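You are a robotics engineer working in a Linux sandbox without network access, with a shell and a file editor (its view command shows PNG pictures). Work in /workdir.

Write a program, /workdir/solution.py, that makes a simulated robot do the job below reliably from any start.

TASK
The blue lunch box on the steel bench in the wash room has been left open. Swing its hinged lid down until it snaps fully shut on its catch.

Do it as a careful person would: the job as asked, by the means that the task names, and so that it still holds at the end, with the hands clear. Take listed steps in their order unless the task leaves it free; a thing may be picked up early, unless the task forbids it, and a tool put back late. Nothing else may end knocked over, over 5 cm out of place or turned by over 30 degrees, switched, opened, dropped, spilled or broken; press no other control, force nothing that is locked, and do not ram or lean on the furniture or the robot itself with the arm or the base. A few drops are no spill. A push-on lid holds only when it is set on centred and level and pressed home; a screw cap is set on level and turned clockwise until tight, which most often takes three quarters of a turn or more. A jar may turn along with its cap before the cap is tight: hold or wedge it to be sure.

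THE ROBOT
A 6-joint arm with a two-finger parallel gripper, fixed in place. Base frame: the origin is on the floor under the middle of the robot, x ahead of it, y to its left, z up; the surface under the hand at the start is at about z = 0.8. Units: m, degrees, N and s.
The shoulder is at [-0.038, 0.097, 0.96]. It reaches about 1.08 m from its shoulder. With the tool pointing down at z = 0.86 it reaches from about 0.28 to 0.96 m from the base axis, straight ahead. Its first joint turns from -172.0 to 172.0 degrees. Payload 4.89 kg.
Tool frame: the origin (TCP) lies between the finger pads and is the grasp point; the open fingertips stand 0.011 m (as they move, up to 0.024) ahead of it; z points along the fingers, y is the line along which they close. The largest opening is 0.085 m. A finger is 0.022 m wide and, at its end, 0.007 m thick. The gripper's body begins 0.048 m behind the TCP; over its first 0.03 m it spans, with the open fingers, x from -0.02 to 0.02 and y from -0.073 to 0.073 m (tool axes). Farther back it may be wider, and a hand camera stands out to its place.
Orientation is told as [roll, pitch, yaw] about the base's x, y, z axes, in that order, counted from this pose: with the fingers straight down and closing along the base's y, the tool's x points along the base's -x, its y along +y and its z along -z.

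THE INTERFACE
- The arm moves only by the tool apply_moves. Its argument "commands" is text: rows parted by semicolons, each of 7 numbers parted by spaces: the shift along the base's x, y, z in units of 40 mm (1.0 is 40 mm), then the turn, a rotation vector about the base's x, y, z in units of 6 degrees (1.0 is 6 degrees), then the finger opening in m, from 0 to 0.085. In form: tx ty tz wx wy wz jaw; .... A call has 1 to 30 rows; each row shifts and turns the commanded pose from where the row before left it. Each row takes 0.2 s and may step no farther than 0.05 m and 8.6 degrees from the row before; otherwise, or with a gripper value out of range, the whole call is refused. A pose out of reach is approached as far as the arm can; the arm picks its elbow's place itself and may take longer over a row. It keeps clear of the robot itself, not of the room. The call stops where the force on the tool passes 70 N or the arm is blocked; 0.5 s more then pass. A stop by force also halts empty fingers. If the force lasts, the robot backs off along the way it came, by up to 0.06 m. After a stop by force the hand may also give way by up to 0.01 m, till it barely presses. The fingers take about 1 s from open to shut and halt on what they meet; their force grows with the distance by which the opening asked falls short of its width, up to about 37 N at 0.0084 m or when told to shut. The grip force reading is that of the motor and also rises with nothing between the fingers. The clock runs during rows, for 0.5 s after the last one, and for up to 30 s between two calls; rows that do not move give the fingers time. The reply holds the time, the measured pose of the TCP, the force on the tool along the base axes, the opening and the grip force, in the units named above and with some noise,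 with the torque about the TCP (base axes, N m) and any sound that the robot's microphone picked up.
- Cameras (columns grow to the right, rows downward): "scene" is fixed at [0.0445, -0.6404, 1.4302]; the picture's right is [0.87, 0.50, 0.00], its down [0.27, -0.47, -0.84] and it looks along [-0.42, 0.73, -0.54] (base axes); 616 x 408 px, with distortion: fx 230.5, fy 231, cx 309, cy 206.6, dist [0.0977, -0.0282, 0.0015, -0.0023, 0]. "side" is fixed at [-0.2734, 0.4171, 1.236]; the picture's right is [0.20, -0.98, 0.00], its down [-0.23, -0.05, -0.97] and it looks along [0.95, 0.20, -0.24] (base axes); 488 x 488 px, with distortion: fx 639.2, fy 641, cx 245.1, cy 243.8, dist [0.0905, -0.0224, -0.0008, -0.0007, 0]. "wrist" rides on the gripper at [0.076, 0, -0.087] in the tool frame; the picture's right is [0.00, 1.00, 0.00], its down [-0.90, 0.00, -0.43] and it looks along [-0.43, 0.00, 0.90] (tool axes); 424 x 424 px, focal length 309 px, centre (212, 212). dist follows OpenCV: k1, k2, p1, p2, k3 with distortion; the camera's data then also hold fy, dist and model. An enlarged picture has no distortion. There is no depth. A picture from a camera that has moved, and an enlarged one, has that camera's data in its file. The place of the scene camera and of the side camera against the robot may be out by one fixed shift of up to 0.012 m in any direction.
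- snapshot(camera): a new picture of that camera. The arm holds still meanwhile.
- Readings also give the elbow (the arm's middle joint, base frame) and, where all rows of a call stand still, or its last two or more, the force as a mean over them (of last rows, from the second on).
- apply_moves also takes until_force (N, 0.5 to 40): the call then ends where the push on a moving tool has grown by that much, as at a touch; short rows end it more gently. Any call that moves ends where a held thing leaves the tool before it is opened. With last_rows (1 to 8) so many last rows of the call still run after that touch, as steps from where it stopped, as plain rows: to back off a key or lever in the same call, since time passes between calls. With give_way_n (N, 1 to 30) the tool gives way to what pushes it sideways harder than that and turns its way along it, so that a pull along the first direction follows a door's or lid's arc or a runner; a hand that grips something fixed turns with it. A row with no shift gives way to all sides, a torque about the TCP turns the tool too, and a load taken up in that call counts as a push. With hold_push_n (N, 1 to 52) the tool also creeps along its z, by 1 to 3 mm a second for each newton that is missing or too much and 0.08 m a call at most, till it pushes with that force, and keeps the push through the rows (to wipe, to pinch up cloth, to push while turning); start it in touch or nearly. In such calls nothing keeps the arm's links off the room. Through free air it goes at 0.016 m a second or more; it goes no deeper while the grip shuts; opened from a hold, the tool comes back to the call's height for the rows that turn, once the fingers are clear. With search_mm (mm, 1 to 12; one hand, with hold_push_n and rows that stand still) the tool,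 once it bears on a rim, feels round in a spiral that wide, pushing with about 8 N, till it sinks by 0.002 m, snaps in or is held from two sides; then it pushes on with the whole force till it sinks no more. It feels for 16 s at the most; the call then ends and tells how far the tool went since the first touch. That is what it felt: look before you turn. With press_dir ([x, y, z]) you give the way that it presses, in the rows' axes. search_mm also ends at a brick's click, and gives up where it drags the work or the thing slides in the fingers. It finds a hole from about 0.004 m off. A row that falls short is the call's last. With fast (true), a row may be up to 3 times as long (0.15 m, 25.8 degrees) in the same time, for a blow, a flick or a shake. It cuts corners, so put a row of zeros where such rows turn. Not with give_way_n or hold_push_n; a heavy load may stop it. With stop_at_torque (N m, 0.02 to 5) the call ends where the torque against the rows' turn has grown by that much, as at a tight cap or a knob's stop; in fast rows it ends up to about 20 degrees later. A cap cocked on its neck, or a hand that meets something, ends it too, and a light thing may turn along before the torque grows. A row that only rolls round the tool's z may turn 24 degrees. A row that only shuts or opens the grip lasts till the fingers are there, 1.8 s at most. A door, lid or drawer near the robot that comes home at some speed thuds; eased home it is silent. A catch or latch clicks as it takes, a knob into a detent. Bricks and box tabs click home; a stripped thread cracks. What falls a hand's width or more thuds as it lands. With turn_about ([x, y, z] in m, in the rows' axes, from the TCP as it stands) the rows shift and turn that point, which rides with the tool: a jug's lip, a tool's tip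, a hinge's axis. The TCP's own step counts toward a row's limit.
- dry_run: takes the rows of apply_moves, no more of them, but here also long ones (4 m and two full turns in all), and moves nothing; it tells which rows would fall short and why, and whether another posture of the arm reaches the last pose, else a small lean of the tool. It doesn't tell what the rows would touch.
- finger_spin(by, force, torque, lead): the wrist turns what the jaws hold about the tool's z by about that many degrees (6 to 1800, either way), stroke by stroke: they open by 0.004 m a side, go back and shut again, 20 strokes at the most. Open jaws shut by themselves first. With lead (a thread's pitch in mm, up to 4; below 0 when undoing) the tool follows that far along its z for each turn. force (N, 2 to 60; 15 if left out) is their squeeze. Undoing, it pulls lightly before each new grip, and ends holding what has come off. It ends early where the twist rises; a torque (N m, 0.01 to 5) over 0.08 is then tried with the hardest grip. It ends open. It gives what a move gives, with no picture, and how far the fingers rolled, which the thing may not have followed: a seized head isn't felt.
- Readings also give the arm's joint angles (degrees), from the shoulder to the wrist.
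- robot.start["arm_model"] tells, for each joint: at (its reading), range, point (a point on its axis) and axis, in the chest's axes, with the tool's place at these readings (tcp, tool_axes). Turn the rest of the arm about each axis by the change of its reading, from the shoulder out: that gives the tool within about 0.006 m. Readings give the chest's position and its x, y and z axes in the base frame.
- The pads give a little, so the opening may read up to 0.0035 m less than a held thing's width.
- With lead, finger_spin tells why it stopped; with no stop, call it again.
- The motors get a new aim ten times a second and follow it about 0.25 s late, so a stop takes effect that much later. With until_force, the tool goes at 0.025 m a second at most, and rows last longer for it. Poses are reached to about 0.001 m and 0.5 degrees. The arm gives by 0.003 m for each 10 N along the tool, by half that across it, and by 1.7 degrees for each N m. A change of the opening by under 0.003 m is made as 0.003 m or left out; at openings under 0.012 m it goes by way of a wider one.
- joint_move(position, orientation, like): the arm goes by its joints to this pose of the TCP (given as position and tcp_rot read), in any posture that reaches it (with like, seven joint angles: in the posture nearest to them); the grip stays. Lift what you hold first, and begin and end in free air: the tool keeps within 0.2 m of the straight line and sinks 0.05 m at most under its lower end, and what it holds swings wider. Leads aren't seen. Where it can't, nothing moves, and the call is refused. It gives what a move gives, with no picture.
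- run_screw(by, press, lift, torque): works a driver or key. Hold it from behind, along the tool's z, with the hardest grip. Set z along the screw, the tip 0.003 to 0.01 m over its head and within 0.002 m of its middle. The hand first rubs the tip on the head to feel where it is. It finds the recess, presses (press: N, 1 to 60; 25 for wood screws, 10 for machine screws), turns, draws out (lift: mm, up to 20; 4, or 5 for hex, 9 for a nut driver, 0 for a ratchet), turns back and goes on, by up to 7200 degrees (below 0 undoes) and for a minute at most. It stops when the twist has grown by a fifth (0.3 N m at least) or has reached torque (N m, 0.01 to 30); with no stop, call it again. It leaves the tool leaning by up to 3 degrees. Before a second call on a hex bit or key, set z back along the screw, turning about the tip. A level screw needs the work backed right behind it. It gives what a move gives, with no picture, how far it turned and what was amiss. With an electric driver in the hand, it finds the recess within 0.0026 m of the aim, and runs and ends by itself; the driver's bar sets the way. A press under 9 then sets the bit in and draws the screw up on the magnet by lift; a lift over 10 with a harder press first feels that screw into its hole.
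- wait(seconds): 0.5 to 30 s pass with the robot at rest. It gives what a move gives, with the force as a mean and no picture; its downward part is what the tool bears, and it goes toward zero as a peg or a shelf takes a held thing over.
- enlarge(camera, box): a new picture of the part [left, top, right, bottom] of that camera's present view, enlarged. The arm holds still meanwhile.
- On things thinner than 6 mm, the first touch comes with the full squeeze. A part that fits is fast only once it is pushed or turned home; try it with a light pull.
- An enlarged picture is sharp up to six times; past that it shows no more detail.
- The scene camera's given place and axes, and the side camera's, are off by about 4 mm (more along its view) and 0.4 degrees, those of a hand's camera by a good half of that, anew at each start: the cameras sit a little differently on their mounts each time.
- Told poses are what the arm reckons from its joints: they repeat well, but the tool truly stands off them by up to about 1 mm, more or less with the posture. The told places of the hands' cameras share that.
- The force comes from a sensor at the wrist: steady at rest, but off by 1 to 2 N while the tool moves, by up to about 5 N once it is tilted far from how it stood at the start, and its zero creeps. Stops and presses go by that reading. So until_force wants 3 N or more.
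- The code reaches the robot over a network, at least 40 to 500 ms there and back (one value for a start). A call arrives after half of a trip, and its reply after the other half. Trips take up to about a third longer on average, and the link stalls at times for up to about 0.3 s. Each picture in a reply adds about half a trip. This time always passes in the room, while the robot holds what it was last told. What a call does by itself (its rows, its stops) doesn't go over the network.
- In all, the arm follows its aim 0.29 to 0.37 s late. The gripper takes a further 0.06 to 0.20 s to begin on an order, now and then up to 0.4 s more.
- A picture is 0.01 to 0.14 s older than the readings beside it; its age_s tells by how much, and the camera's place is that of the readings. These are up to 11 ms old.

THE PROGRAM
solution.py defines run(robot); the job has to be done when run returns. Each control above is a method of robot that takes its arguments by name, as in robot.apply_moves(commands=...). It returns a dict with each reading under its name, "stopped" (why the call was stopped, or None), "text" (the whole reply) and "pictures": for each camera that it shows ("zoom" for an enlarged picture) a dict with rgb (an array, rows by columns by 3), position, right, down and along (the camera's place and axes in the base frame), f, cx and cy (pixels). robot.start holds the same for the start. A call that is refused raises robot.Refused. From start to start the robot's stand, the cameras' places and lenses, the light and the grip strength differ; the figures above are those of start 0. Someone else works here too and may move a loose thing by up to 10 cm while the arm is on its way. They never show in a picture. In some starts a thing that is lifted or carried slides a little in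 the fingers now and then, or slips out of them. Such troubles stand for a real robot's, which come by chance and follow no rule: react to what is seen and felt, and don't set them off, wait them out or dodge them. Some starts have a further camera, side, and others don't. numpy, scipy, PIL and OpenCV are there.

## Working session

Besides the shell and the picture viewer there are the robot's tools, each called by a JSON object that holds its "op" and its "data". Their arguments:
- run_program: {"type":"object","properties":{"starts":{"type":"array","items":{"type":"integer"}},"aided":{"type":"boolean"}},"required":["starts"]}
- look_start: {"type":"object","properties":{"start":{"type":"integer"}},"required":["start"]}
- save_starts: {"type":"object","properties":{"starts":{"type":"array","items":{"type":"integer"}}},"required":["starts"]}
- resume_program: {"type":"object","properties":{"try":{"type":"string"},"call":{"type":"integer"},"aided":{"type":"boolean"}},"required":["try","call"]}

Start 0 reads:
time: 0.0
position: [0.3342, 0.465, 1.1485]
tcp_rot: [0.0, 0.0, 0.0]
ft_force: [0.0, 0.0, 0.0]
moment: [0.0, 0.0, 0.0]
gripper_width: 0.0852
grasp_force: 0.0
joint angles: [45.1, 4.2, 0.0, 84.8, 89.0, 90.0, 45.1]
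elbow: [0.077, 0.0269, 1.384]
chest position: [0.0, 0.0003, 0.96]
chest axes: [[1.0, 0.0, 0.0], [0.0, 1.0, 0.0], [0.0, 0.0, 1.0]]
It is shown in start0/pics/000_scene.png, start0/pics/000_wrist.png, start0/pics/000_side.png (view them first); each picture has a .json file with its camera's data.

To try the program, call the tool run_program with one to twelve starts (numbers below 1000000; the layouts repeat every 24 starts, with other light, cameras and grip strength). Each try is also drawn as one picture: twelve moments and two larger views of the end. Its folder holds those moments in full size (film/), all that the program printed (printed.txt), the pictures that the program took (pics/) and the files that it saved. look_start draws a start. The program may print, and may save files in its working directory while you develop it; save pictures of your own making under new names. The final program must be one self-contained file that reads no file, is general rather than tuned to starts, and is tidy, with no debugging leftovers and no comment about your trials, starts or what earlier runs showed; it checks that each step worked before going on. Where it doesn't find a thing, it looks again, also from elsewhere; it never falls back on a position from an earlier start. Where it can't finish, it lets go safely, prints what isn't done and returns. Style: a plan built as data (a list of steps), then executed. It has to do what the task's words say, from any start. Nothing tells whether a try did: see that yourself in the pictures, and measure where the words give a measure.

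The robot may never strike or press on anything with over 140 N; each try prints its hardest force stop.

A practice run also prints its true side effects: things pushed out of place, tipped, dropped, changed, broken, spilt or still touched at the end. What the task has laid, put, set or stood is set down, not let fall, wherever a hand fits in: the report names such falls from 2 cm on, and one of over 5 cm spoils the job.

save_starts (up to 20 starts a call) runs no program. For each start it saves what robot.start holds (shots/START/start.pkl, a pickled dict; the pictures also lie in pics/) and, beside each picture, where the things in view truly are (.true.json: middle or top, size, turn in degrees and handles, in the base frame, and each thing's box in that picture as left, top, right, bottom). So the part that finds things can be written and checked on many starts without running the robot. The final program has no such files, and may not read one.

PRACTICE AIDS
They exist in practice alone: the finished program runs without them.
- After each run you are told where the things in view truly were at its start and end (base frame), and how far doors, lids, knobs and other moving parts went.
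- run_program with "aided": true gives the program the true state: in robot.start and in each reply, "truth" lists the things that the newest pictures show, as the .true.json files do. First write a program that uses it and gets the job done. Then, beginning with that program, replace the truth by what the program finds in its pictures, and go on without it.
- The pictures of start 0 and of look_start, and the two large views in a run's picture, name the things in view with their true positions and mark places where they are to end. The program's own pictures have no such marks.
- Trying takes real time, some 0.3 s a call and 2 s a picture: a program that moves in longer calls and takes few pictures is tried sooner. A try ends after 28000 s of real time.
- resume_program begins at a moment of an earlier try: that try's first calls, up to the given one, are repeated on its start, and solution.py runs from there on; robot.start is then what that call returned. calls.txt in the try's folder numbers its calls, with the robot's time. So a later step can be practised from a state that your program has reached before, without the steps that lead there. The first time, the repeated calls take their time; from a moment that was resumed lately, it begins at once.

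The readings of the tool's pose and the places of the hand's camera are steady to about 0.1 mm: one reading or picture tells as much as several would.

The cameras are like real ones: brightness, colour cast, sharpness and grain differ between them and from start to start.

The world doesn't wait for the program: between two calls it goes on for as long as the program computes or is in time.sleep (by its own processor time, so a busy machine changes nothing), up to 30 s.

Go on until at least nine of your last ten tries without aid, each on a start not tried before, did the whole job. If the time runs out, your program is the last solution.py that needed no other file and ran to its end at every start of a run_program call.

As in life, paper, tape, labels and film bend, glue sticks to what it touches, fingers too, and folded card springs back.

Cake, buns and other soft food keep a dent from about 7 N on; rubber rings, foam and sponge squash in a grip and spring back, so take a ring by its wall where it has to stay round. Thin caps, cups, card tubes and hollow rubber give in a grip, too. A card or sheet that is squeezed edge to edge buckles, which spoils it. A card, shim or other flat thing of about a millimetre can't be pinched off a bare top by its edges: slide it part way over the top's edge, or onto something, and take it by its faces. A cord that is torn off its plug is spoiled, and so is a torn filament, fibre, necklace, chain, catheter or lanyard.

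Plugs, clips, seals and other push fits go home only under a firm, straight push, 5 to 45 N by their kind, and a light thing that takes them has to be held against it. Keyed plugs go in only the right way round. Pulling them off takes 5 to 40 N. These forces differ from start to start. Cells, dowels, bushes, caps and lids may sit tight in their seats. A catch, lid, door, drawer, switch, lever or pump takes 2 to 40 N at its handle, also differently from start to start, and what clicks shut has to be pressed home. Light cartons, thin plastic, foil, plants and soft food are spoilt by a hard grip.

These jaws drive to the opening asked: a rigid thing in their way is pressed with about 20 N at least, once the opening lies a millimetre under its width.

```bash
cd /workdir; ls -laR . | head -50; cat start0/pics/*.json
```

```text
.:
total 16
drwxr-xr-x  4 agent agent 4096 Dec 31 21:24 .
drwxr-xr-x 22 root  root  4096 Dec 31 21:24 ..
drwxr-xr-x  2 agent agent 4096 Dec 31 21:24 pics
drwxr-xr-x  3 agent agent 4096 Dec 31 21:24 start0

./pics:
total 8
drwxr-xr-x 2 agent agent 4096 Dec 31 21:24 .
drwxr-xr-x 4 agent agent 4096 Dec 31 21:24 ..

./start0:
total 12
drwxr-xr-x 3 agent agent 4096 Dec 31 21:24 .
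drwxr-xr-x 4 agent agent 4096 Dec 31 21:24 ..
drwxr-xr-x 2 agent agent 4096 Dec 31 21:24 pics

./start0/pics:
total 860
drwxr-xr-x 2 agent agent   4096 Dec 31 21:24 .
drwxr-xr-x 3 agent agent   4096 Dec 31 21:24 ..
-rw-r--r-- 1 agent agent    277 Jan  1  1970 000_scene.json
-rw-r--r-- 1 agent agent 362862 Jan  1  1970 000_scene.png
-rw-r--r-- 1 agent agent    278 Jan  1  1970 000_side.json
-rw-r--r-- 1 agent agent 290223 Jan  1  1970 000_side.png
-rw-r--r-- 1 agent agent    195 Jan  1  1970 000_wrist.json
-rw-r--r-- 1 agent agent 203586 Jan  1  1970 000_wrist.png
{"position": [0.0445, -0.6404, 1.4302], "right": [0.8671, 0.4981, 0.0], "down": [0.2698, -0.4698, -0.8405], "along": [-0.4186, 0.7288, -0.5418], "f": 230.5, "cx": 309.0, "cy": 206.6, "fy": 231.0, "dist": [0.0977, -0.0282, 0.0015, -0.0023, 0], "model": "radial", "age_s": 0.086}{"position": [-0.2734, 0.4171, 1.236], "right": [0.2026, -0.9793, 0.0], "down": [-0.2312, -0.0478, -0.9717], "along": [0.9516, 0.1969, -0.2361], "f": 639.2, "cx": 245.1, "cy": 243.8, "fy": 641.0, "dist": [0.0905, -0.0224, -0.0008, -0.0007, 0], "model": "radial", "age_s": 0.067}{"position": [0.2585, 0.4648, 1.2357], "right": [0.0009, 1.0, 0.0004], "down": [0.9029, -0.001, 0.4298], "along": [0.4298, -0.0001, -0.9029], "f": 308.6, "cx": 212.0, "cy": 212.0, "age_s": 0.018}
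```

View /workdir/start0/pics/000_scene.png

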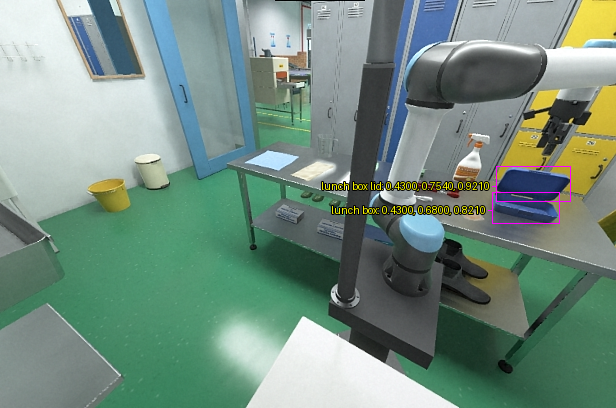

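View /workdir/start0/pics/000_wrist.png

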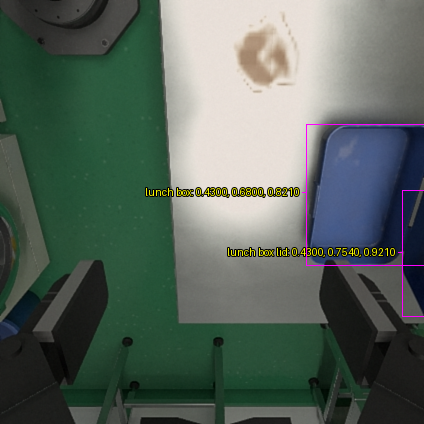

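View /workdir/start0/pics/000_side.png

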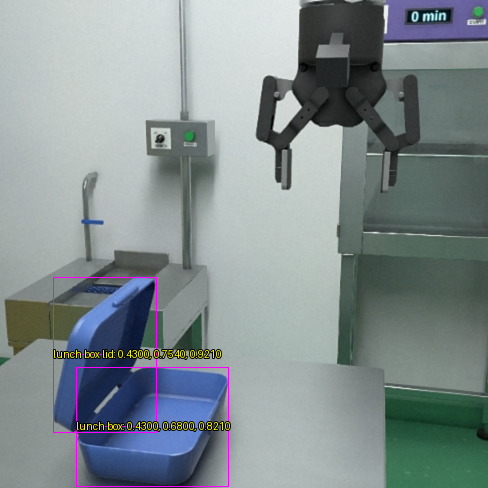

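{"op": "save_starts", "data": {"starts": [0,1,2,3,4,5,6,7,8,9,10,11,12,13,14,15,16,17,18,19]}}

```text
shots/0: start.pkl, pics/000_scene.true.json, pics/000_wrist.true.json, pics/000_side.true.json
shots/1: start.pkl, pics/000_scene.true.json, pics/000_wrist.true.json, pics/000_side.true.json
shots/2: start.pkl, pics/000_scene.true.json, pics/000_wrist.true.json, pics/000_side.true.json
shots/3: start.pkl, pics/000_scene.true.json, pics/000_wrist.true.json, pics/000_side.true.json
shots/4: start.pkl, pics/000_scene.true.json, pics/000_wrist.true.json, pics/000_side.true.json
shots/5: start.pkl, pics/000_scene.true.json, pics/000_wrist.true.json, pics/000_side.true.json
shots/6: start.pkl, pics/000_scene.true.json, pics/000_wrist.true.json, pics/000_side.true.json
shots/7: start.pkl, pics/000_scene.true.json, pics/000_wrist.true.json, pics/000_side.true.json
shots/8: start.pkl, pics/000_scene.true.json, pics/000_wrist.true.json, pics/000_side.true.json
shots/9: start.pkl, pics/000_scene.true.json, pics/000_wrist.true.json, pics/000_side.true.json
shots/10: start.pkl, pics/000_scene.true.json, pics/000_wrist.true.json, pics/000_side.true.json
shots/11: start.pkl, pics/000_scene.true.json, pics/000_wrist.true.json, pics/000_side.true.json
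shots/12: start.pkl, pics/000_scene.true.json, pics/000_wrist.true.json, pics/000_side.true.json
shots/13: start.pkl, pics/000_scene.true.json, pics/000_wrist.true.json, pics/000_side.true.json
shots/14: start.pkl, pics/000_scene.true.json, pics/000_wrist.true.json, pics/000_side.true.json
shots/15: start.pkl, pics/000_scene.true.json, pics/000_wrist.true.json, pics/000_side.true.json
shots/16: start.pkl, pics/000_scene.true.json, pics/000_wrist.true.json, pics/000_side.true.json
shots/17: start.pkl, pics/000_scene.true.json, pics/000_wrist.true.json, pics/000_side.true.json
shots/18: start.pkl, pics/000_scene.true.json, pics/000_wrist.true.json, pics/000_side.true.json
shots/19: start.pkl, pics/000_scene.true.json, pics/000_wrist.true.json, pics/000_side.true.json
```

{"op": "save_starts", "data": {"starts": [20,21,22,23,24,25,26,27,28,29,30,31,32,33,34,35,36,37,38,39]}}

```text
shots/20: start.pkl, pics/000_scene.true.json, pics/000_wrist.true.json, pics/000_side.true.json
shots/21: start.pkl, pics/000_scene.true.json, pics/000_wrist.true.json, pics/000_side.true.json
shots/22: start.pkl, pics/000_scene.true.json, pics/000_wrist.true.json, pics/000_side.true.json
shots/23: start.pkl, pics/000_scene.true.json, pics/000_wrist.true.json, pics/000_side.true.json
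shots/24: start.pkl, pics/000_scene.true.json, pics/000_wrist.true.json, pics/000_side.true.json
shots/25: start.pkl, pics/000_scene.true.json, pics/000_wrist.true.json, pics/000_side.true.json
shots/26: start.pkl, pics/000_scene.true.json, pics/000_wrist.true.json, pics/000_side.true.json
shots/27: start.pkl, pics/000_scene.true.json, pics/000_wrist.true.json, pics/000_side.true.json
shots/28: start.pkl, pics/000_scene.true.json, pics/000_wrist.true.json, pics/000_side.true.json
shots/29: start.pkl, pics/000_scene.true.json, pics/000_wrist.true.json, pics/000_side.true.json
shots/30: start.pkl, pics/000_scene.true.json, pics/000_wrist.true.json, pics/000_side.true.json
shots/31: start.pkl, pics/000_scene.true.json, pics/000_wrist.true.json, pics/000_side.true.json
shots/32: start.pkl, pics/000_scene.true.json, pics/000_wrist.true.json, pics/000_side.true.json
shots/33: start.pkl, pics/000_scene.true.json, pics/000_wrist.true.json, pics/000_side.true.json
shots/34: start.pkl, pics/000_scene.true.json, pics/000_wrist.true.json, pics/000_side.true.json
shots/35: start.pkl, pics/000_scene.true.json, pics/000_wrist.true.json, pics/000_side.true.json
shots/36: start.pkl, pics/000_scene.true.json, pics/000_wrist.true.json, pics/000_side.true.json
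shots/37: start.pkl, pics/000_scene.true.json, pics/000_wrist.true.json, pics/000_side.true.json
shots/38: start.pkl, pics/000_scene.true.json, pics/000_wrist.true.json, pics/000_side.true.json
shots/39: start.pkl, pics/000_scene.true.json, pics/000_wrist.true.json, pics/000_side.true.json
```

```bash
cd /workdir; ls shots/0 shots/0/pics; cat shots/0/pics/*.true.json; python3 -c "
import pickle
s=pickle.load(open('shots/0/start.pkl','rb'))
for k,v in s.items():
    if k!='pictures': print(k,':',v)
for k,v in s['pictures'].items(): print(k,{a:(b if a!='rgb' else b.shape) for a,b in v.items()})
"; nproc; free -g; python3 -c "import cv2,scipy,numpy,sys;print(cv2.__version__,scipy.__version__,numpy.__version__,sys.version)"; pip list 2>/dev/null
```

```text
shots/0:
pics
start.pkl

shots/0/pics:
000_scene.json
000_scene.png
000_scene.true.json
000_side.json
000_side.png
000_side.true.json
000_wrist.json
000_wrist.png
000_wrist.true.json
{"time_s": 0.0, "things": [{"name": "lunch box lid", "centre": [0.43, 0.754, 0.921], "handles": [[0.43, 0.72, 0.984]], "moves": "turns", "axis": [-1.0, 0.0, 0.0], "pivot": [0.43, 0.751, 0.844], "now": 75.0, "shut_open": [0.0, 105.0], "box": [496, 166, 570, 201]}, {"name": "lunch box", "centre": [0.43, 0.68, 0.821], "size": [0.21, 0.138, 0.043], "yaw": 0.0, "tilt": 0, "foot_top_z": [0.8, 0.843], "box": [492, 192, 559, 223]}]}{"time_s": 0.0, "things": [{"name": "lunch box lid", "centre": [0.43, 0.754, 0.921], "handles": [[0.43, 0.72, 0.984]], "moves": "turns", "axis": [-1.0, 0.0, 0.0], "pivot": [0.43, 0.751, 0.844], "now": 75.0, "shut_open": [0.0, 105.0], "box": [53, 277, 156, 432]}, {"name": "lunch box", "centre": [0.43, 0.68, 0.821], "size": [0.21, 0.138, 0.043], "yaw": 0.0, "tilt": 0, "foot_top_z": [0.8, 0.843], "box": [76, 367, 228, 486]}]}{"time_s":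 0.0, "things": [{"name": "lunch box lid", "centre": [0.43, 0.754, 0.921], "handles": [[0.43, 0.72, 0.984]], "moves": "turns", "axis": [-1.0, 0.0, 0.0], "pivot": [0.43, 0.751, 0.844], "now": 75.0, "shut_open": [0.0, 105.0], "box": [402, 190, 424, 316]}, {"name": "lunch box", "centre": [0.43, 0.68, 0.821], "size": [0.21, 0.138, 0.043], "yaw": 0.0, "tilt": 0, "foot_top_z": [0.8, 0.843], "box": [306, 124, 424, 265]}]}stopped : None
text : time: 0.0
position: [0.3342, 0.465, 1.1485]
tcp_rot: [0.0, 0.0, 0.0]
ft_force: [0.0, 0.0, 0.0]
moment: [0.0, 0.0, 0.0]
gripper_width: 0.0852
grasp_force: 0.0
joint angles: [45.1, 4.2, 0.0, 84.8, 89.0, 90.0, 45.1]
elbow: [0.077, 0.0269, 1.384]
chest position: [0.0, 0.0003, 0.96]
chest axes: [[1.0, 0.0, 0.0], [0.0, 1.0, 0.0], [0.0, 0.0, 1.0]]
time : 0.0
position : [0.3342, 0.465, 1.1485]
tcp_rot : [0.0, 0.0, 0.0]
ft_force : [0.0, 0.0, 0.0]
moment : [0.0, 0.0, 0.0]
gripper_width : 0.0852
grasp_force : 0.0
joint angles : [45.1, 4.2, 0.0, 84.8, 89.0, 90.0, 45.1]
elbow : [0.077, 0.0269, 1.384]
chest position : [0.0, 0.0003, 0.96]
chest axes : [[1.0, 0.0, 0.0], [0.0, 1.0, 0.0], [0.0, 0.0, 1.0]]
arm_model : {'at': [45.11, 4.23, 0.0, 84.79, 89.0, 89.98, 45.12], 'range': [[-170.0, 170.0], [-95.0, 112.0], [0.0, 0.0], [2.0, 164.0], [-66.0, 273.0], [-170.0, 170.0], [-175.0, 175.0]], 'point': [[0.06, 0.0, 0.0], [-0.0378, 0.0974, 0.0], [-0.0378, 0.0974, 0.0], [0.0771, 0.0271, 0.4238], [0.3538, 0.3048, 0.4306], [0.2638, 0.3944, 0.4306], [0.3343, 0.4653, 0.3306]], 'axis': [[0.0, 0.0, 1.0], [-0.7084, 0.7058, 0.0], [0.0, 0.0, 0.0], [-0.7084, 0.7058, 0.0], [0.7084, -0.7058, 0.0], [-0.7058, -0.7084, 0.0003], [-0.0004, 0.0, -1.0]], 'slides': [False, False, False, False, False, False, False], 'tcp': [0.3343, 0.4653, 0.1885], 'tool_axes': [[-1.0, 0.0002, 0.0004],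 [0.0002, 1.0, 0.0], [-0.0004, 0.0, -1.0]]}
scene {'position': array([ 0.0445, -0.6404,  1.4302]), 'right': array([0.8671, 0.4981, 0.    ]), 'down': array([ 0.2698, -0.4698, -0.8405]), 'along': array([-0.4186,  0.7288, -0.5418]), 'f': 230.5, 'cx': 309.0, 'cy': 206.6, 'fy': 231.0, 'dist': array([ 0.0977, -0.0282,  0.0015, -0.0023,  0.    ]), 'model': 'radial', 'age_s': 0.086, 'rgb': (408, 616, 3)}
wrist {'position': array([0.2585, 0.4648, 1.2357]), 'right': array([9.e-04, 1.e+00, 4.e-04]), 'down': array([ 0.9029, -0.001 ,  0.4298]), 'along': array([ 4.298e-01, -1.000e-04, -9.029e-01]), 'f': 308.6, 'cx': 212.0, 'cy': 212.0, 'age_s': 0.018, 'rgb': (424, 424, 3)}
side {'position': array([-0.2734,  0.4171,  1.236 ]), 'right': array([ 0.2026, -0.9793,  0.    ]), 'down': array([-0.2312, -0.0478, -0.9717]), 'along': array([ 0.9516,  0.1969, -0.2361]), 'f': 639.2, 'cx': 245.1, 'cy': 243.8, 'fy': 641.0, 'dist': array([ 0.0905, -0.0224, -0.0008, -0.0007,  0.    ]), 'model': 'radial', 'age_s': 0.067, 'rgb': (488, 488, 3)}
2
               total        used        free      shared  buff/cache   available
Mem:               3           0           3           0           0           3
Swap:              0           0           0
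4.12.0 1.16.1 2.3.5 3.13.15 (main, Aug  5 2026, 12:25:43) [GCC 15.3.0]
```

```bash
cd /workdir; cat > tab.py <<'E'
import pickle,json,glob,sys,os
import numpy as np
for i in sorted(int(x) for x in os.listdir('shots')):
    s=pickle.load(open(f'shots/{i}/start.pkl','rb'))
    T={}
    vis={}
    for f in glob.glob(f'shots/{i}/pics/*.true.json'):
        c=f.split('_')[-1].split('.')[0]
        for t in json.load(open(f))['things']:
            T[t['name']]=t; vis.setdefault(t['name'],[]).append(c[:2])
    l=T.get('lunch box lid',{});b=T.get('lunch box',{})
    print(i,list(s['pictures']),s['position'],s['tcp_rot'],s['joint angles'])
    print('    box',b.get('centre'),b.get('size'),b.get('yaw'),b.get('foot_top_z'),'lid',l.get('now'),l.get('shut_open'),l.get('pivot'),l.get('axis'),l.get('handles'),vis.get('lunch box'),[k for k in T if 'lunch' not in k])
E
python3 tab.py
```

```text
0 ['scene', 'wrist', 'side'] [0.3342, 0.465, 1.1485] [0.0, 0.0, 0.0] [45.1, 4.2, 0.0, 84.8, 89.0, 90.0, 45.1]
    box [0.43, 0.68, 0.821] [0.21, 0.138, 0.043] 0.0 [0.8, 0.843] lid 75.0 [0.0, 105.0] [0.43, 0.751, 0.844] [-1.0, 0.0, 0.0] [[0.43, 0.72, 0.984]] ['wr', 'si', 'sc'] []
1 ['scene', 'wrist', 'side'] [0.3417, 0.272, 1.2227] [0.0, 0.0, 0.0] [24.0, -15.3, 0.0, 91.3, 76.0, 90.0, 24.0]
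    box None None None None lid 75.0 [0.0, 105.0] [0.38, 0.801, 0.844] [-1.0, 0.0, 0.0] [[0.38, 0.77, 0.984]] None []
2 ['scene', 'wrist', 'side'] [0.0379, 0.5591, 1.1315] [0.1, -0.1, 0.1] [78.4, 6.9, 0.0, 84.4, 91.3, 90.1, 78.4]
    box None None None None lid 75.0 [0.0, 105.0] [0.43, 0.801, 0.844] [-1.0, 0.0, 0.0] [[0.43, 0.77, 0.984]] None ['flour scoop', 'tongs', 'spray bottle trigger']
3 ['scene', 'wrist', 'side'] [0.022, 0.4533, 1.1783] [0.0, 0.0, 0.0] [77.7, -7.5, 0.0, 91.8, 84.3, 90.0, 77.7]
    box None None None None lid 75.0 [0.0, 105.0] [0.43, 0.751, 0.844] [-1.0, 0.0, 0.0] [[0.43, 0.72, 0.984]] None ['flour scoop']
4 ['scene', 'wrist', 'side'] [0.2724, 0.3887, 1.1958] [0.0, 0.0, 0.0] [43.7, -8.9, 0.0, 90.4, 81.6, 90.0, 43.8]
    box None None None None lid 75.0 [0.0, 105.0] [0.38, 0.801, 0.844] [-1.0, 0.0, 0.0] [[0.38, 0.77, 0.984]] None []
5 ['scene', 'wrist', 'side'] [0.3086, 0.4043, 1.2216] [0.0, 0.0, 0.0] [42.0, -3.8, 0.0, 82.1, 78.2, 90.0, 42.0]
    box None None None None lid 75.0 [0.0, 105.0] [0.43, 0.801, 0.844] [-1.0, 0.0, 0.0] [[0.43, 0.77, 0.984]] None []
6 ['scene', 'wrist', 'side'] [-0.073, 0.4703, 1.1713] [0.0, 0.0, 0.1] [89.9, -2.8, 0.0, 88.7, 85.8, 90.0, 89.8]
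    box None None None None lid 75.0 [0.0, 105.0] [0.43, 0.751, 0.844] [-1.0, 0.0, 0.0] [[0.43, 0.72, 0.984]] None ['flour scoop']
7 ['scene', 'wrist', 'side'] [0.303, 0.4907, 1.175] [0.0, 0.0, 0.0] [49.5, 5.5, 0.0, 79.5, 85.0, 90.0, 49.5]
    box [0.38, 0.73, 0.821] [0.21, 0.138, 0.043] 0.0 [0.8, 0.843] lid 75.0 [0.0, 105.0] [0.38, 0.801, 0.844] [-1.0, 0.0, 0.0] [[0.38, 0.77, 0.984]] ['wr', 'si', 'sc'] []
8 ['scene', 'wrist', 'side'] [0.4567, 0.1412, 1.1651] [0.0, 0.0, 0.0] [1.1, -12.4, 0.0, 97.7, 85.3, 90.0, 1.1]
    box None None None None lid 75.0 [0.0, 105.0] [0.43, 0.801, 0.844] [-1.0, 0.0, 0.0] [[0.43, 0.77, 0.984]] None []
9 ['scene', 'wrist', 'side'] [0.3237, 0.458, 1.1722] [0.0, -0.1, 0.1] [45.4, 2.7, 0.0, 83.0, 85.7, 90.0, 45.3]
    box [0.43, 0.68, 0.821] [0.21, 0.138, 0.043] 0.0 [0.8, 0.843] lid 75.0 [0.0, 105.0] [0.43, 0.751, 0.844] [-1.0, 0.0, 0.0] [[0.43, 0.72, 0.984]] ['wr', 'si', 'sc'] []
10 ['scene', 'wrist', 'side'] [-0.0252, 0.4735, 1.1763] [0.0, 0.0, 0.0] [84.0, -3.8, 0.0, 88.8, 85.0, 90.0, 84.0]
    box None None None None lid 75.0 [0.0, 105.0] [0.38, 0.801, 0.844] [-1.0, 0.0, 0.0] [[0.38, 0.77, 0.984]] None ['flour scoop']
11 ['scene', 'wrist', 'side'] [0.4255, 0.2096, 1.2057] [0.1, 0.2, 0.1] [11.2, -11.6, 0.0, 91.1, 79.3, 89.8, 11.1]
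    box None None None None lid 75.0 [0.0, 105.0] [0.43, 0.801, 0.844] [-1.0, 0.0, 0.0] [[0.43, 0.77, 0.984]] None []
12 ['scene', 'wrist', 'side'] [-0.0928, 0.5527, 1.1437] [0.0, 0.0, 0.0] [92.0, 8.9, 0.0, 80.2, 89.1, 90.0, 92.0]
    box None None None None lid 75.0 [0.0, 105.0] [0.43, 0.801, 0.844] [-1.0, 0.0, 0.0] [[0.43, 0.77, 0.984]] None ['flour scoop', 'tongs', 'hand towel']
13 ['scene', 'wrist', 'side'] [0.3267, 0.3618, 1.1917] [0.1, 0.0, 0.0] [36.2, -8.1, 0.0, 90.3, 82.3, 89.9, 36.3]
    box None None None None lid 75.0 [0.0, 105.0] [0.43, 0.801, 0.844] [-1.0, 0.0, 0.0] [[0.43, 0.77, 0.984]] None []
14 ['scene', 'wrist', 'side'] [0.0006, 0.5157, 1.1229] [0.0, 0.0, 0.0] [81.6, 1.4, 0.0, 91.6, 92.9, 90.0, 81.6]
    box None None None None lid 75.0 [0.0, 105.0] [0.43, 0.801, 0.844] [-1.0, 0.0, 0.0] [[0.43, 0.77, 0.984]] None ['flour scoop', 'tongs']
15 ['scene', 'wrist', 'side'] [0.0986, 0.4633, 1.2035] [-0.1, 0.0, 0.0] [68.5, -5.6, 0.0, 86.4, 80.7, 90.0, 68.4]
    box None None None None lid 75.0 [0.0, 105.0] [0.43, 0.801, 0.844] [-1.0, 0.0, 0.0] [[0.43, 0.77, 0.984]] None ['flour scoop']
16 ['scene', 'wrist', 'side'] [0.4899, 0.1927, 1.203] [0.0, -0.1, 0.1] [7.6, -4.8, 0.0, 85.8, 81.1, 90.0, 7.5]
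    box None None None None lid 75.0 [0.0, 105.0] [0.43, 0.801, 0.844] [-1.0, 0.0, 0.0] [[0.43, 0.77, 0.984]] None []
17 ['scene', 'wrist', 'side'] [-0.0581, 0.5822, 1.1167] [0.1, 0.0, 0.0] [88.4, 11.8, 0.0, 80.7, 92.6, 90.0, 88.5]
    box None None None None lid 75.0 [0.0, 105.0] [0.43, 0.801, 0.844] [-1.0, 0.0, 0.0] [[0.43, 0.77, 0.984]] None ['flour scoop', 'tongs', 'hand towel', 'spray bottle trigger']
18 ['scene', 'wrist', 'side'] [0.1997, 0.4731, 1.1925] [0.0, 0.0, 0.0] [57.8, -1.9, 0.0, 84.6, 82.7, 90.0, 57.8]
    box None None None None lid 75.0 [0.0, 105.0] [0.43, 0.801, 0.844] [-1.0, 0.0, 0.0] [[0.43, 0.77, 0.984]] None []
19 ['scene', 'wrist', 'side'] [0.4371, 0.3508, 1.1743] [0.0, 0.0, 0.0] [27.8, 0.9, 0.0, 84.5, 85.4, 90.0, 27.8]
    box None None None None lid 75.0 [0.0, 105.0] [0.43, 0.801, 0.844] [-1.0, 0.0, 0.0] [[0.43, 0.77, 0.984]] None []
20 ['scene', 'wrist', 'side'] [-0.1024, 0.435, 1.1454] [0.1, 0.0, 0.0] [93.7, -6.4, 0.0, 95.7, 89.3, 90.0, 93.7]
    box None None None None lid 75.0 [0.0, 105.0] [0.43, 0.801, 0.844] [-1.0, 0.0, 0.0] [[0.43, 0.77, 0.984]] None ['flour scoop']
21 ['scene', 'wrist', 'side'] [0.1678, 0.4438, 1.2199] [0.0, 0.0, 0.0] [59.3, -6.4, 0.0, 84.7, 78.3, 90.0, 59.3]
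    box None None None None lid 75.0 [0.0, 105.0] [0.43, 0.801, 0.844] [-1.0, 0.0, 0.0] [[0.43, 0.77, 0.984]] None []
22 ['scene', 'wrist', 'side'] [0.3585, 0.3575, 1.2181] [0.0, 0.0, 0.1] [33.4, -5.2, 0.0, 83.9, 78.8, 90.0, 33.3]
    box None None None None lid 75.0 [0.0, 105.0] [0.43, 0.801, 0.844] [-1.0, 0.0, 0.0] [[0.43, 0.77, 0.984]] None []
23 ['scene', 'wrist', 'side'] [0.0642, 0.4548, 1.1619] [0.1, -0.1, 0.0] [72.4, -7.7, 0.0, 94.5, 86.8, 90.1, 72.4]
    box None None None None lid 75.0 [0.0, 105.0] [0.43, 0.801, 0.844] [-1.0, 0.0, 0.0] [[0.43, 0.77, 0.984]] None ['flour scoop']
24 ['scene', 'wrist', 'side'] [0.1441, 0.5539, 1.1516] [0.0, -0.1, 0.0] [67.5, 7.0, 0.0, 81.2, 88.3, 90.0, 67.6]
    box None None None None lid 75.0 [0.0, 105.0] [0.43, 0.751, 0.844] [-1.0, 0.0, 0.0] [[0.43, 0.72, 0.984]] None ['spray bottle trigger', 'flour scoop', 'tongs', 'spray bottle']
25 ['scene', 'wrist', 'side'] [0.4186, 0.3727, 1.2043] [0.1, 0.0, 0.1] [31.1, 1.7, 0.0, 79.3, 81.0, 90.0, 31.0]
    box None None None None lid 75.0 [0.0, 105.0] [0.38, 0.801, 0.844] [-1.0, 0.0, 0.0] [[0.38, 0.77, 0.984]] None []
26 ['scene', 'wrist', 'side'] [-0.0283, 0.4734, 1.1852] [0.0, 0.0, 0.0] [84.4, -3.7, 0.0, 87.4, 83.7, 90.0, 84.4]
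    box None None None None lid 75.0 [0.0, 105.0] [0.43, 0.801, 0.844] [-1.0, 0.0, 0.0] [[0.43, 0.77, 0.984]] None ['flour scoop']
27 ['scene', 'wrist', 'side'] [0.1991, 0.4304, 1.1876] [0.0, 0.0, 0.0] [54.8, -7.7, 0.0, 90.5, 82.8, 90.0, 54.8]
    box None None None None lid 75.0 [0.0, 105.0] [0.43, 0.751, 0.844] [-1.0, 0.0, 0.0] [[0.43, 0.72, 0.984]] None []
28 ['scene', 'wrist', 'side'] [-0.0786, 0.5322, 1.1449] [0.1, 0.0, 0.0] [90.5, 5.5, 0.0, 83.9, 89.6, 90.0, 90.5]
    box None None None None lid 75.0 [0.0, 105.0] [0.38, 0.801, 0.844] [-1.0, 0.0, 0.0] [[0.38, 0.77, 0.984]] None ['flour scoop', 'tongs']
29 ['scene', 'wrist', 'side'] [0.4528, 0.1406, 1.2183] [0.0, 0.0, 0.0] [1.0, -11.9, 0.0, 89.5, 77.6, 90.0, 1.0]
    box None None None None lid 75.0 [0.0, 105.0] [0.43, 0.801, 0.844] [-1.0, 0.0, 0.0] [[0.43, 0.77, 0.984]] None []
30 ['scene', 'wrist', 'side'] [0.4318, 0.1964, 1.1896] [0.1, -0.1, 0.0] [9.2, -12.2, 0.0, 94.0, 81.8, 89.9, 9.2]
    box None None None None lid 75.0 [0.0, 105.0] [0.43, 0.751, 0.844] [-1.0, 0.0, 0.0] [[0.43, 0.72, 0.984]] None []
31 ['scene', 'wrist', 'side'] [0.3708, 0.4431, 1.1732] [0.0, 0.0, 0.1] [40.6, 4.5, 0.0, 80.9, 85.4, 90.0, 40.6]
    box None None None None lid 75.0 [0.0, 105.0] [0.38, 0.801, 0.844] [-1.0, 0.0, 0.0] [[0.38, 0.77, 0.984]] None []
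32 ['scene', 'wrist', 'side'] [0.3654, 0.3033, 1.2186] [0.0, 0.0, 0.0] [26.7, -10.1, 0.0, 88.0, 77.9, 90.0, 26.6]
    box None None None None lid 75.0 [0.0, 105.0] [0.43, 0.801, 0.844] [-1.0, 0.0, 0.0] [[0.43, 0.77, 0.984]] None []
33 ['scene', 'wrist', 'side'] [0.4036, 0.2376, 1.1826] [0.0, -0.2, 0.0] [16.0, -12.7, 0.0, 95.4, 82.9, 90.1, 16.0]
    box None None None None lid 75.0 [0.0, 105.0] [0.43, 0.751, 0.844] [-1.0, 0.0, 0.0] [[0.43, 0.72, 0.984]] None []
34 ['scene', 'wrist', 'side'] [0.3791, 0.2852, 1.2212] [0.0, 0.0, 0.0] [23.6, -10.4, 0.0, 87.8, 77.5, 90.0, 23.5]
    box None None None None lid 75.0 [0.0, 105.0] [0.38, 0.801, 0.844] [-1.0, 0.0, 0.0] [[0.38, 0.77, 0.984]] None []
35 ['scene', 'wrist', 'side'] [-0.1115, 0.488, 1.1307] [0.0, 0.0, 0.0] [94.4, 1.0, 0.0, 90.8, 91.8, 90.0, 94.4]
    box None None None None lid 75.0 [0.0, 105.0] [0.43, 0.801, 0.844] [-1.0, 0.0, 0.0] [[0.43, 0.77, 0.984]] None ['flour scoop', 'hand towel']
36 ['scene', 'wrist', 'side'] [0.4722, 0.2508, 1.1501] [0.0, -0.1, 0.0] [15.2, -3.8, 0.0, 92.6, 88.9, 90.0, 15.2]
    box None None None None lid 75.0 [0.0, 105.0] [0.43, 0.801, 0.844] [-1.0, 0.0, 0.0] [[0.43, 0.77, 0.984]] None []
37 ['scene', 'wrist', 'side'] [0.299, 0.371, 1.1833] [-0.2, 0.0, 0.1] [39.6, -9.2, 0.0, 92.5, 83.2, 90.1, 39.5]
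    box None None None None lid 75.0 [0.0, 105.0] [0.43, 0.801, 0.844] [-1.0, 0.0, 0.0] [[0.43, 0.77, 0.984]] None []
38 ['scene', 'wrist', 'side'] [-0.0315, 0.4734, 1.1743] [-0.1, 0.0, 0.0] [84.8, -3.7, 0.0, 89.0, 85.2, 90.0, 84.8]
    box None None None None lid 75.0 [0.0, 105.0] [0.43, 0.801, 0.844] [-1.0, 0.0, 0.0] [[0.43, 0.77, 0.984]] None ['flour scoop']
39 ['scene', 'wrist', 'side'] [0.1896, 0.4794, 1.1816] [0.0, 0.0, 0.0] [59.2, -1.6, 0.0, 85.9, 84.3, 90.0, 59.2]
    box None None None None lid 75.0 [0.0, 105.0] [0.43, 0.801, 0.844] [-1.0, 0.0, 0.0] [[0.43, 0.77, 0.984]] None ['flour scoop']
```

```bash
cd /workdir; cat > mont.py <<'E'
import pickle,sys,cv2,numpy as np
cam=sys.argv[1]; ids=[int(x) for x in sys.argv[3:]]
ims=[]
for i in ids:
    s=pickle.load(open(f'shots/{i}/start.pkl','rb'))
    if cam not in s['pictures']: continue
    im=s['pictures'][cam]['rgb'][:,:,::-1].copy()
    h,w=im.shape[:2]
    k=min(500/w,400/h)
    im=cv2.resize(im,None,fx=k,fy=k,interpolation=cv2.INTER_AREA)
    c=np.zeros((400,500,3),np.uint8); c[:im.shape[0],:im.shape[1]]=im
    cv2.putText(c,str(i)+f' {w}x{h}',(5,20),0,0.7,(0,0,255),2)
    ims.append(c)
while len(ims)%4: ims.append(np.zeros_like(ims[0]))
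cv2.imwrite(sys.argv[2],np.vstack([np.hstack(ims[i:i+4]) for i in range(0,len(ims),4)]))
E
mkdir -p tmp; python3 mont.py scene tmp/m1.png 1 2 3 4 5 6 7 8 9 10 11 12; python3 mont.py side tmp/m2.png 1 2 3 4 5 6 7 8 9 10 11 12; python3 mont.py wrist tmp/m3.png 1 2 3 4 5 6 7 8 9 10 11 12; cat shots/2/pics/*.true.json
```

```text
{"time_s": 0.0, "things": [{"name": "lunch box lid", "centre": [0.43, 0.804, 0.921], "handles": [[0.43, 0.77, 0.984]], "moves": "turns", "axis": [-1.0, 0.0, 0.0], "pivot": [0.43, 0.801, 0.844], "now": 75.0, "shut_open": [0.0, 105.0], "box": [359, 187, 397, 210]}, {"name": "flour scoop", "centre": [-0.03, 0.59, 0.821], "size": [0.219, 0.075, 0.041], "yaw": 0.0, "tilt": 0, "foot_top_z": [0.8, 0.841], "handles": [[0.035, 0.591, 0.825]], "box": [276, 212, 312, 223]}, {"name": "tongs", "centre": [0.056, 0.765, 0.815], "size": [0.269, 0.045, 0.03], "yaw": 0.0, "tilt": 0, "foot_top_z": [0.8, 0.83], "handles": [[0.024, 0.75, 0.815]], "box": [293, 206, 337, 213]}, {"name": "spray bottle trigger", "centre": [0.163, 0.95, 1.025], "handles": [[0.156, 0.95, 1.02]], "moves": "turns", "axis": [0.0, -1.0, 0.0], "pivot": [0.167, 0.95, 1.048], "now": -0.0, "shut_open": [0.0, 20.0]}]}{"time_s": 0.0, "things": [{"name": "lunch box lid", "centre": [0.43, 0.804, 0.921], "handles": [[0.43, 0.77, 0.984]], "moves": "turns", "axis": [-1.0, 0.0, 0.0], "pivot": [0.43, 0.801, 0.844], "now": 75.0, "shut_open": [0.0, 105.0], "box": [334, 270, 491, 418]}, {"name": "flour scoop", "centre": [-0.03, 0.59, 0.821], "size": [0.219, 0.075, 0.041], "yaw": 0.0, "tilt": 0, "foot_top_z": [0.8, 0.841], "handles": [[0.035, 0.591, 0.825]], "box": [12, 314, 109, 372]}, {"name": "tongs", "centre": [0.056, 0.765, 0.815], "size": [0.269, 0.045, 0.03], "yaw": 0.0, "tilt": 0, "foot_top_z": [0.8, 0.83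], "handles": [[0.024, 0.75, 0.815]], "box": [124, 298, 259, 358]}, {"name": "spray bottle trigger", "centre": [0.163, 0.95, 1.025], "handles": [[0.156, 0.95, 1.02]], "moves": "turns", "axis": [0.0, -1.0, 0.0], "pivot": [0.167, 0.95, 1.048], "now": -0.0, "shut_open": [0.0, 20.0], "box": [313, 178, 325, 206]}]}{"time_s": 0.0, "things": [{"name": "lunch box lid", "centre": [0.43, 0.804, 0.921], "handles": [[0.43, 0.77, 0.984]], "moves": "turns", "axis": [-1.0, 0.0, 0.0], "pivot": [0.43, 0.801, 0.844], "now": 75.0, "shut_open": [0.0, 105.0], "box": [340, 375, 352, 398]}, {"name": "flour scoop", "centre": [-0.03, 0.59, 0.821], "size": [0.219, 0.075, 0.041], "yaw": 0.0, "tilt": 0, "foot_top_z": [0.8, 0.841], "handles": [[0.035, 0.591, 0.825]], "box": [206, 0, 276, 165]}, {"name": "tongs", "centre": [0.056, 0.765, 0.815], "size": [0.269, 0.045, 0.03], "yaw": 0.0, "tilt": 0, "foot_top_z": [0.8, 0.83], "handles": [[0.024, 0.75, 0.815]], "box": [356, 13, 390, 234]}, {"name": "spray bottle trigger", "centre": [0.163, 0.95, 1.025], "handles": [[0.156, 0.95, 1.02]], "moves": "turns", "axis": [0.0, -1.0, 0.0], "pivot": [0.167, 0.95, 1.048], "now": -0.0, "shut_open": [0.0, 20.0]}]}
```

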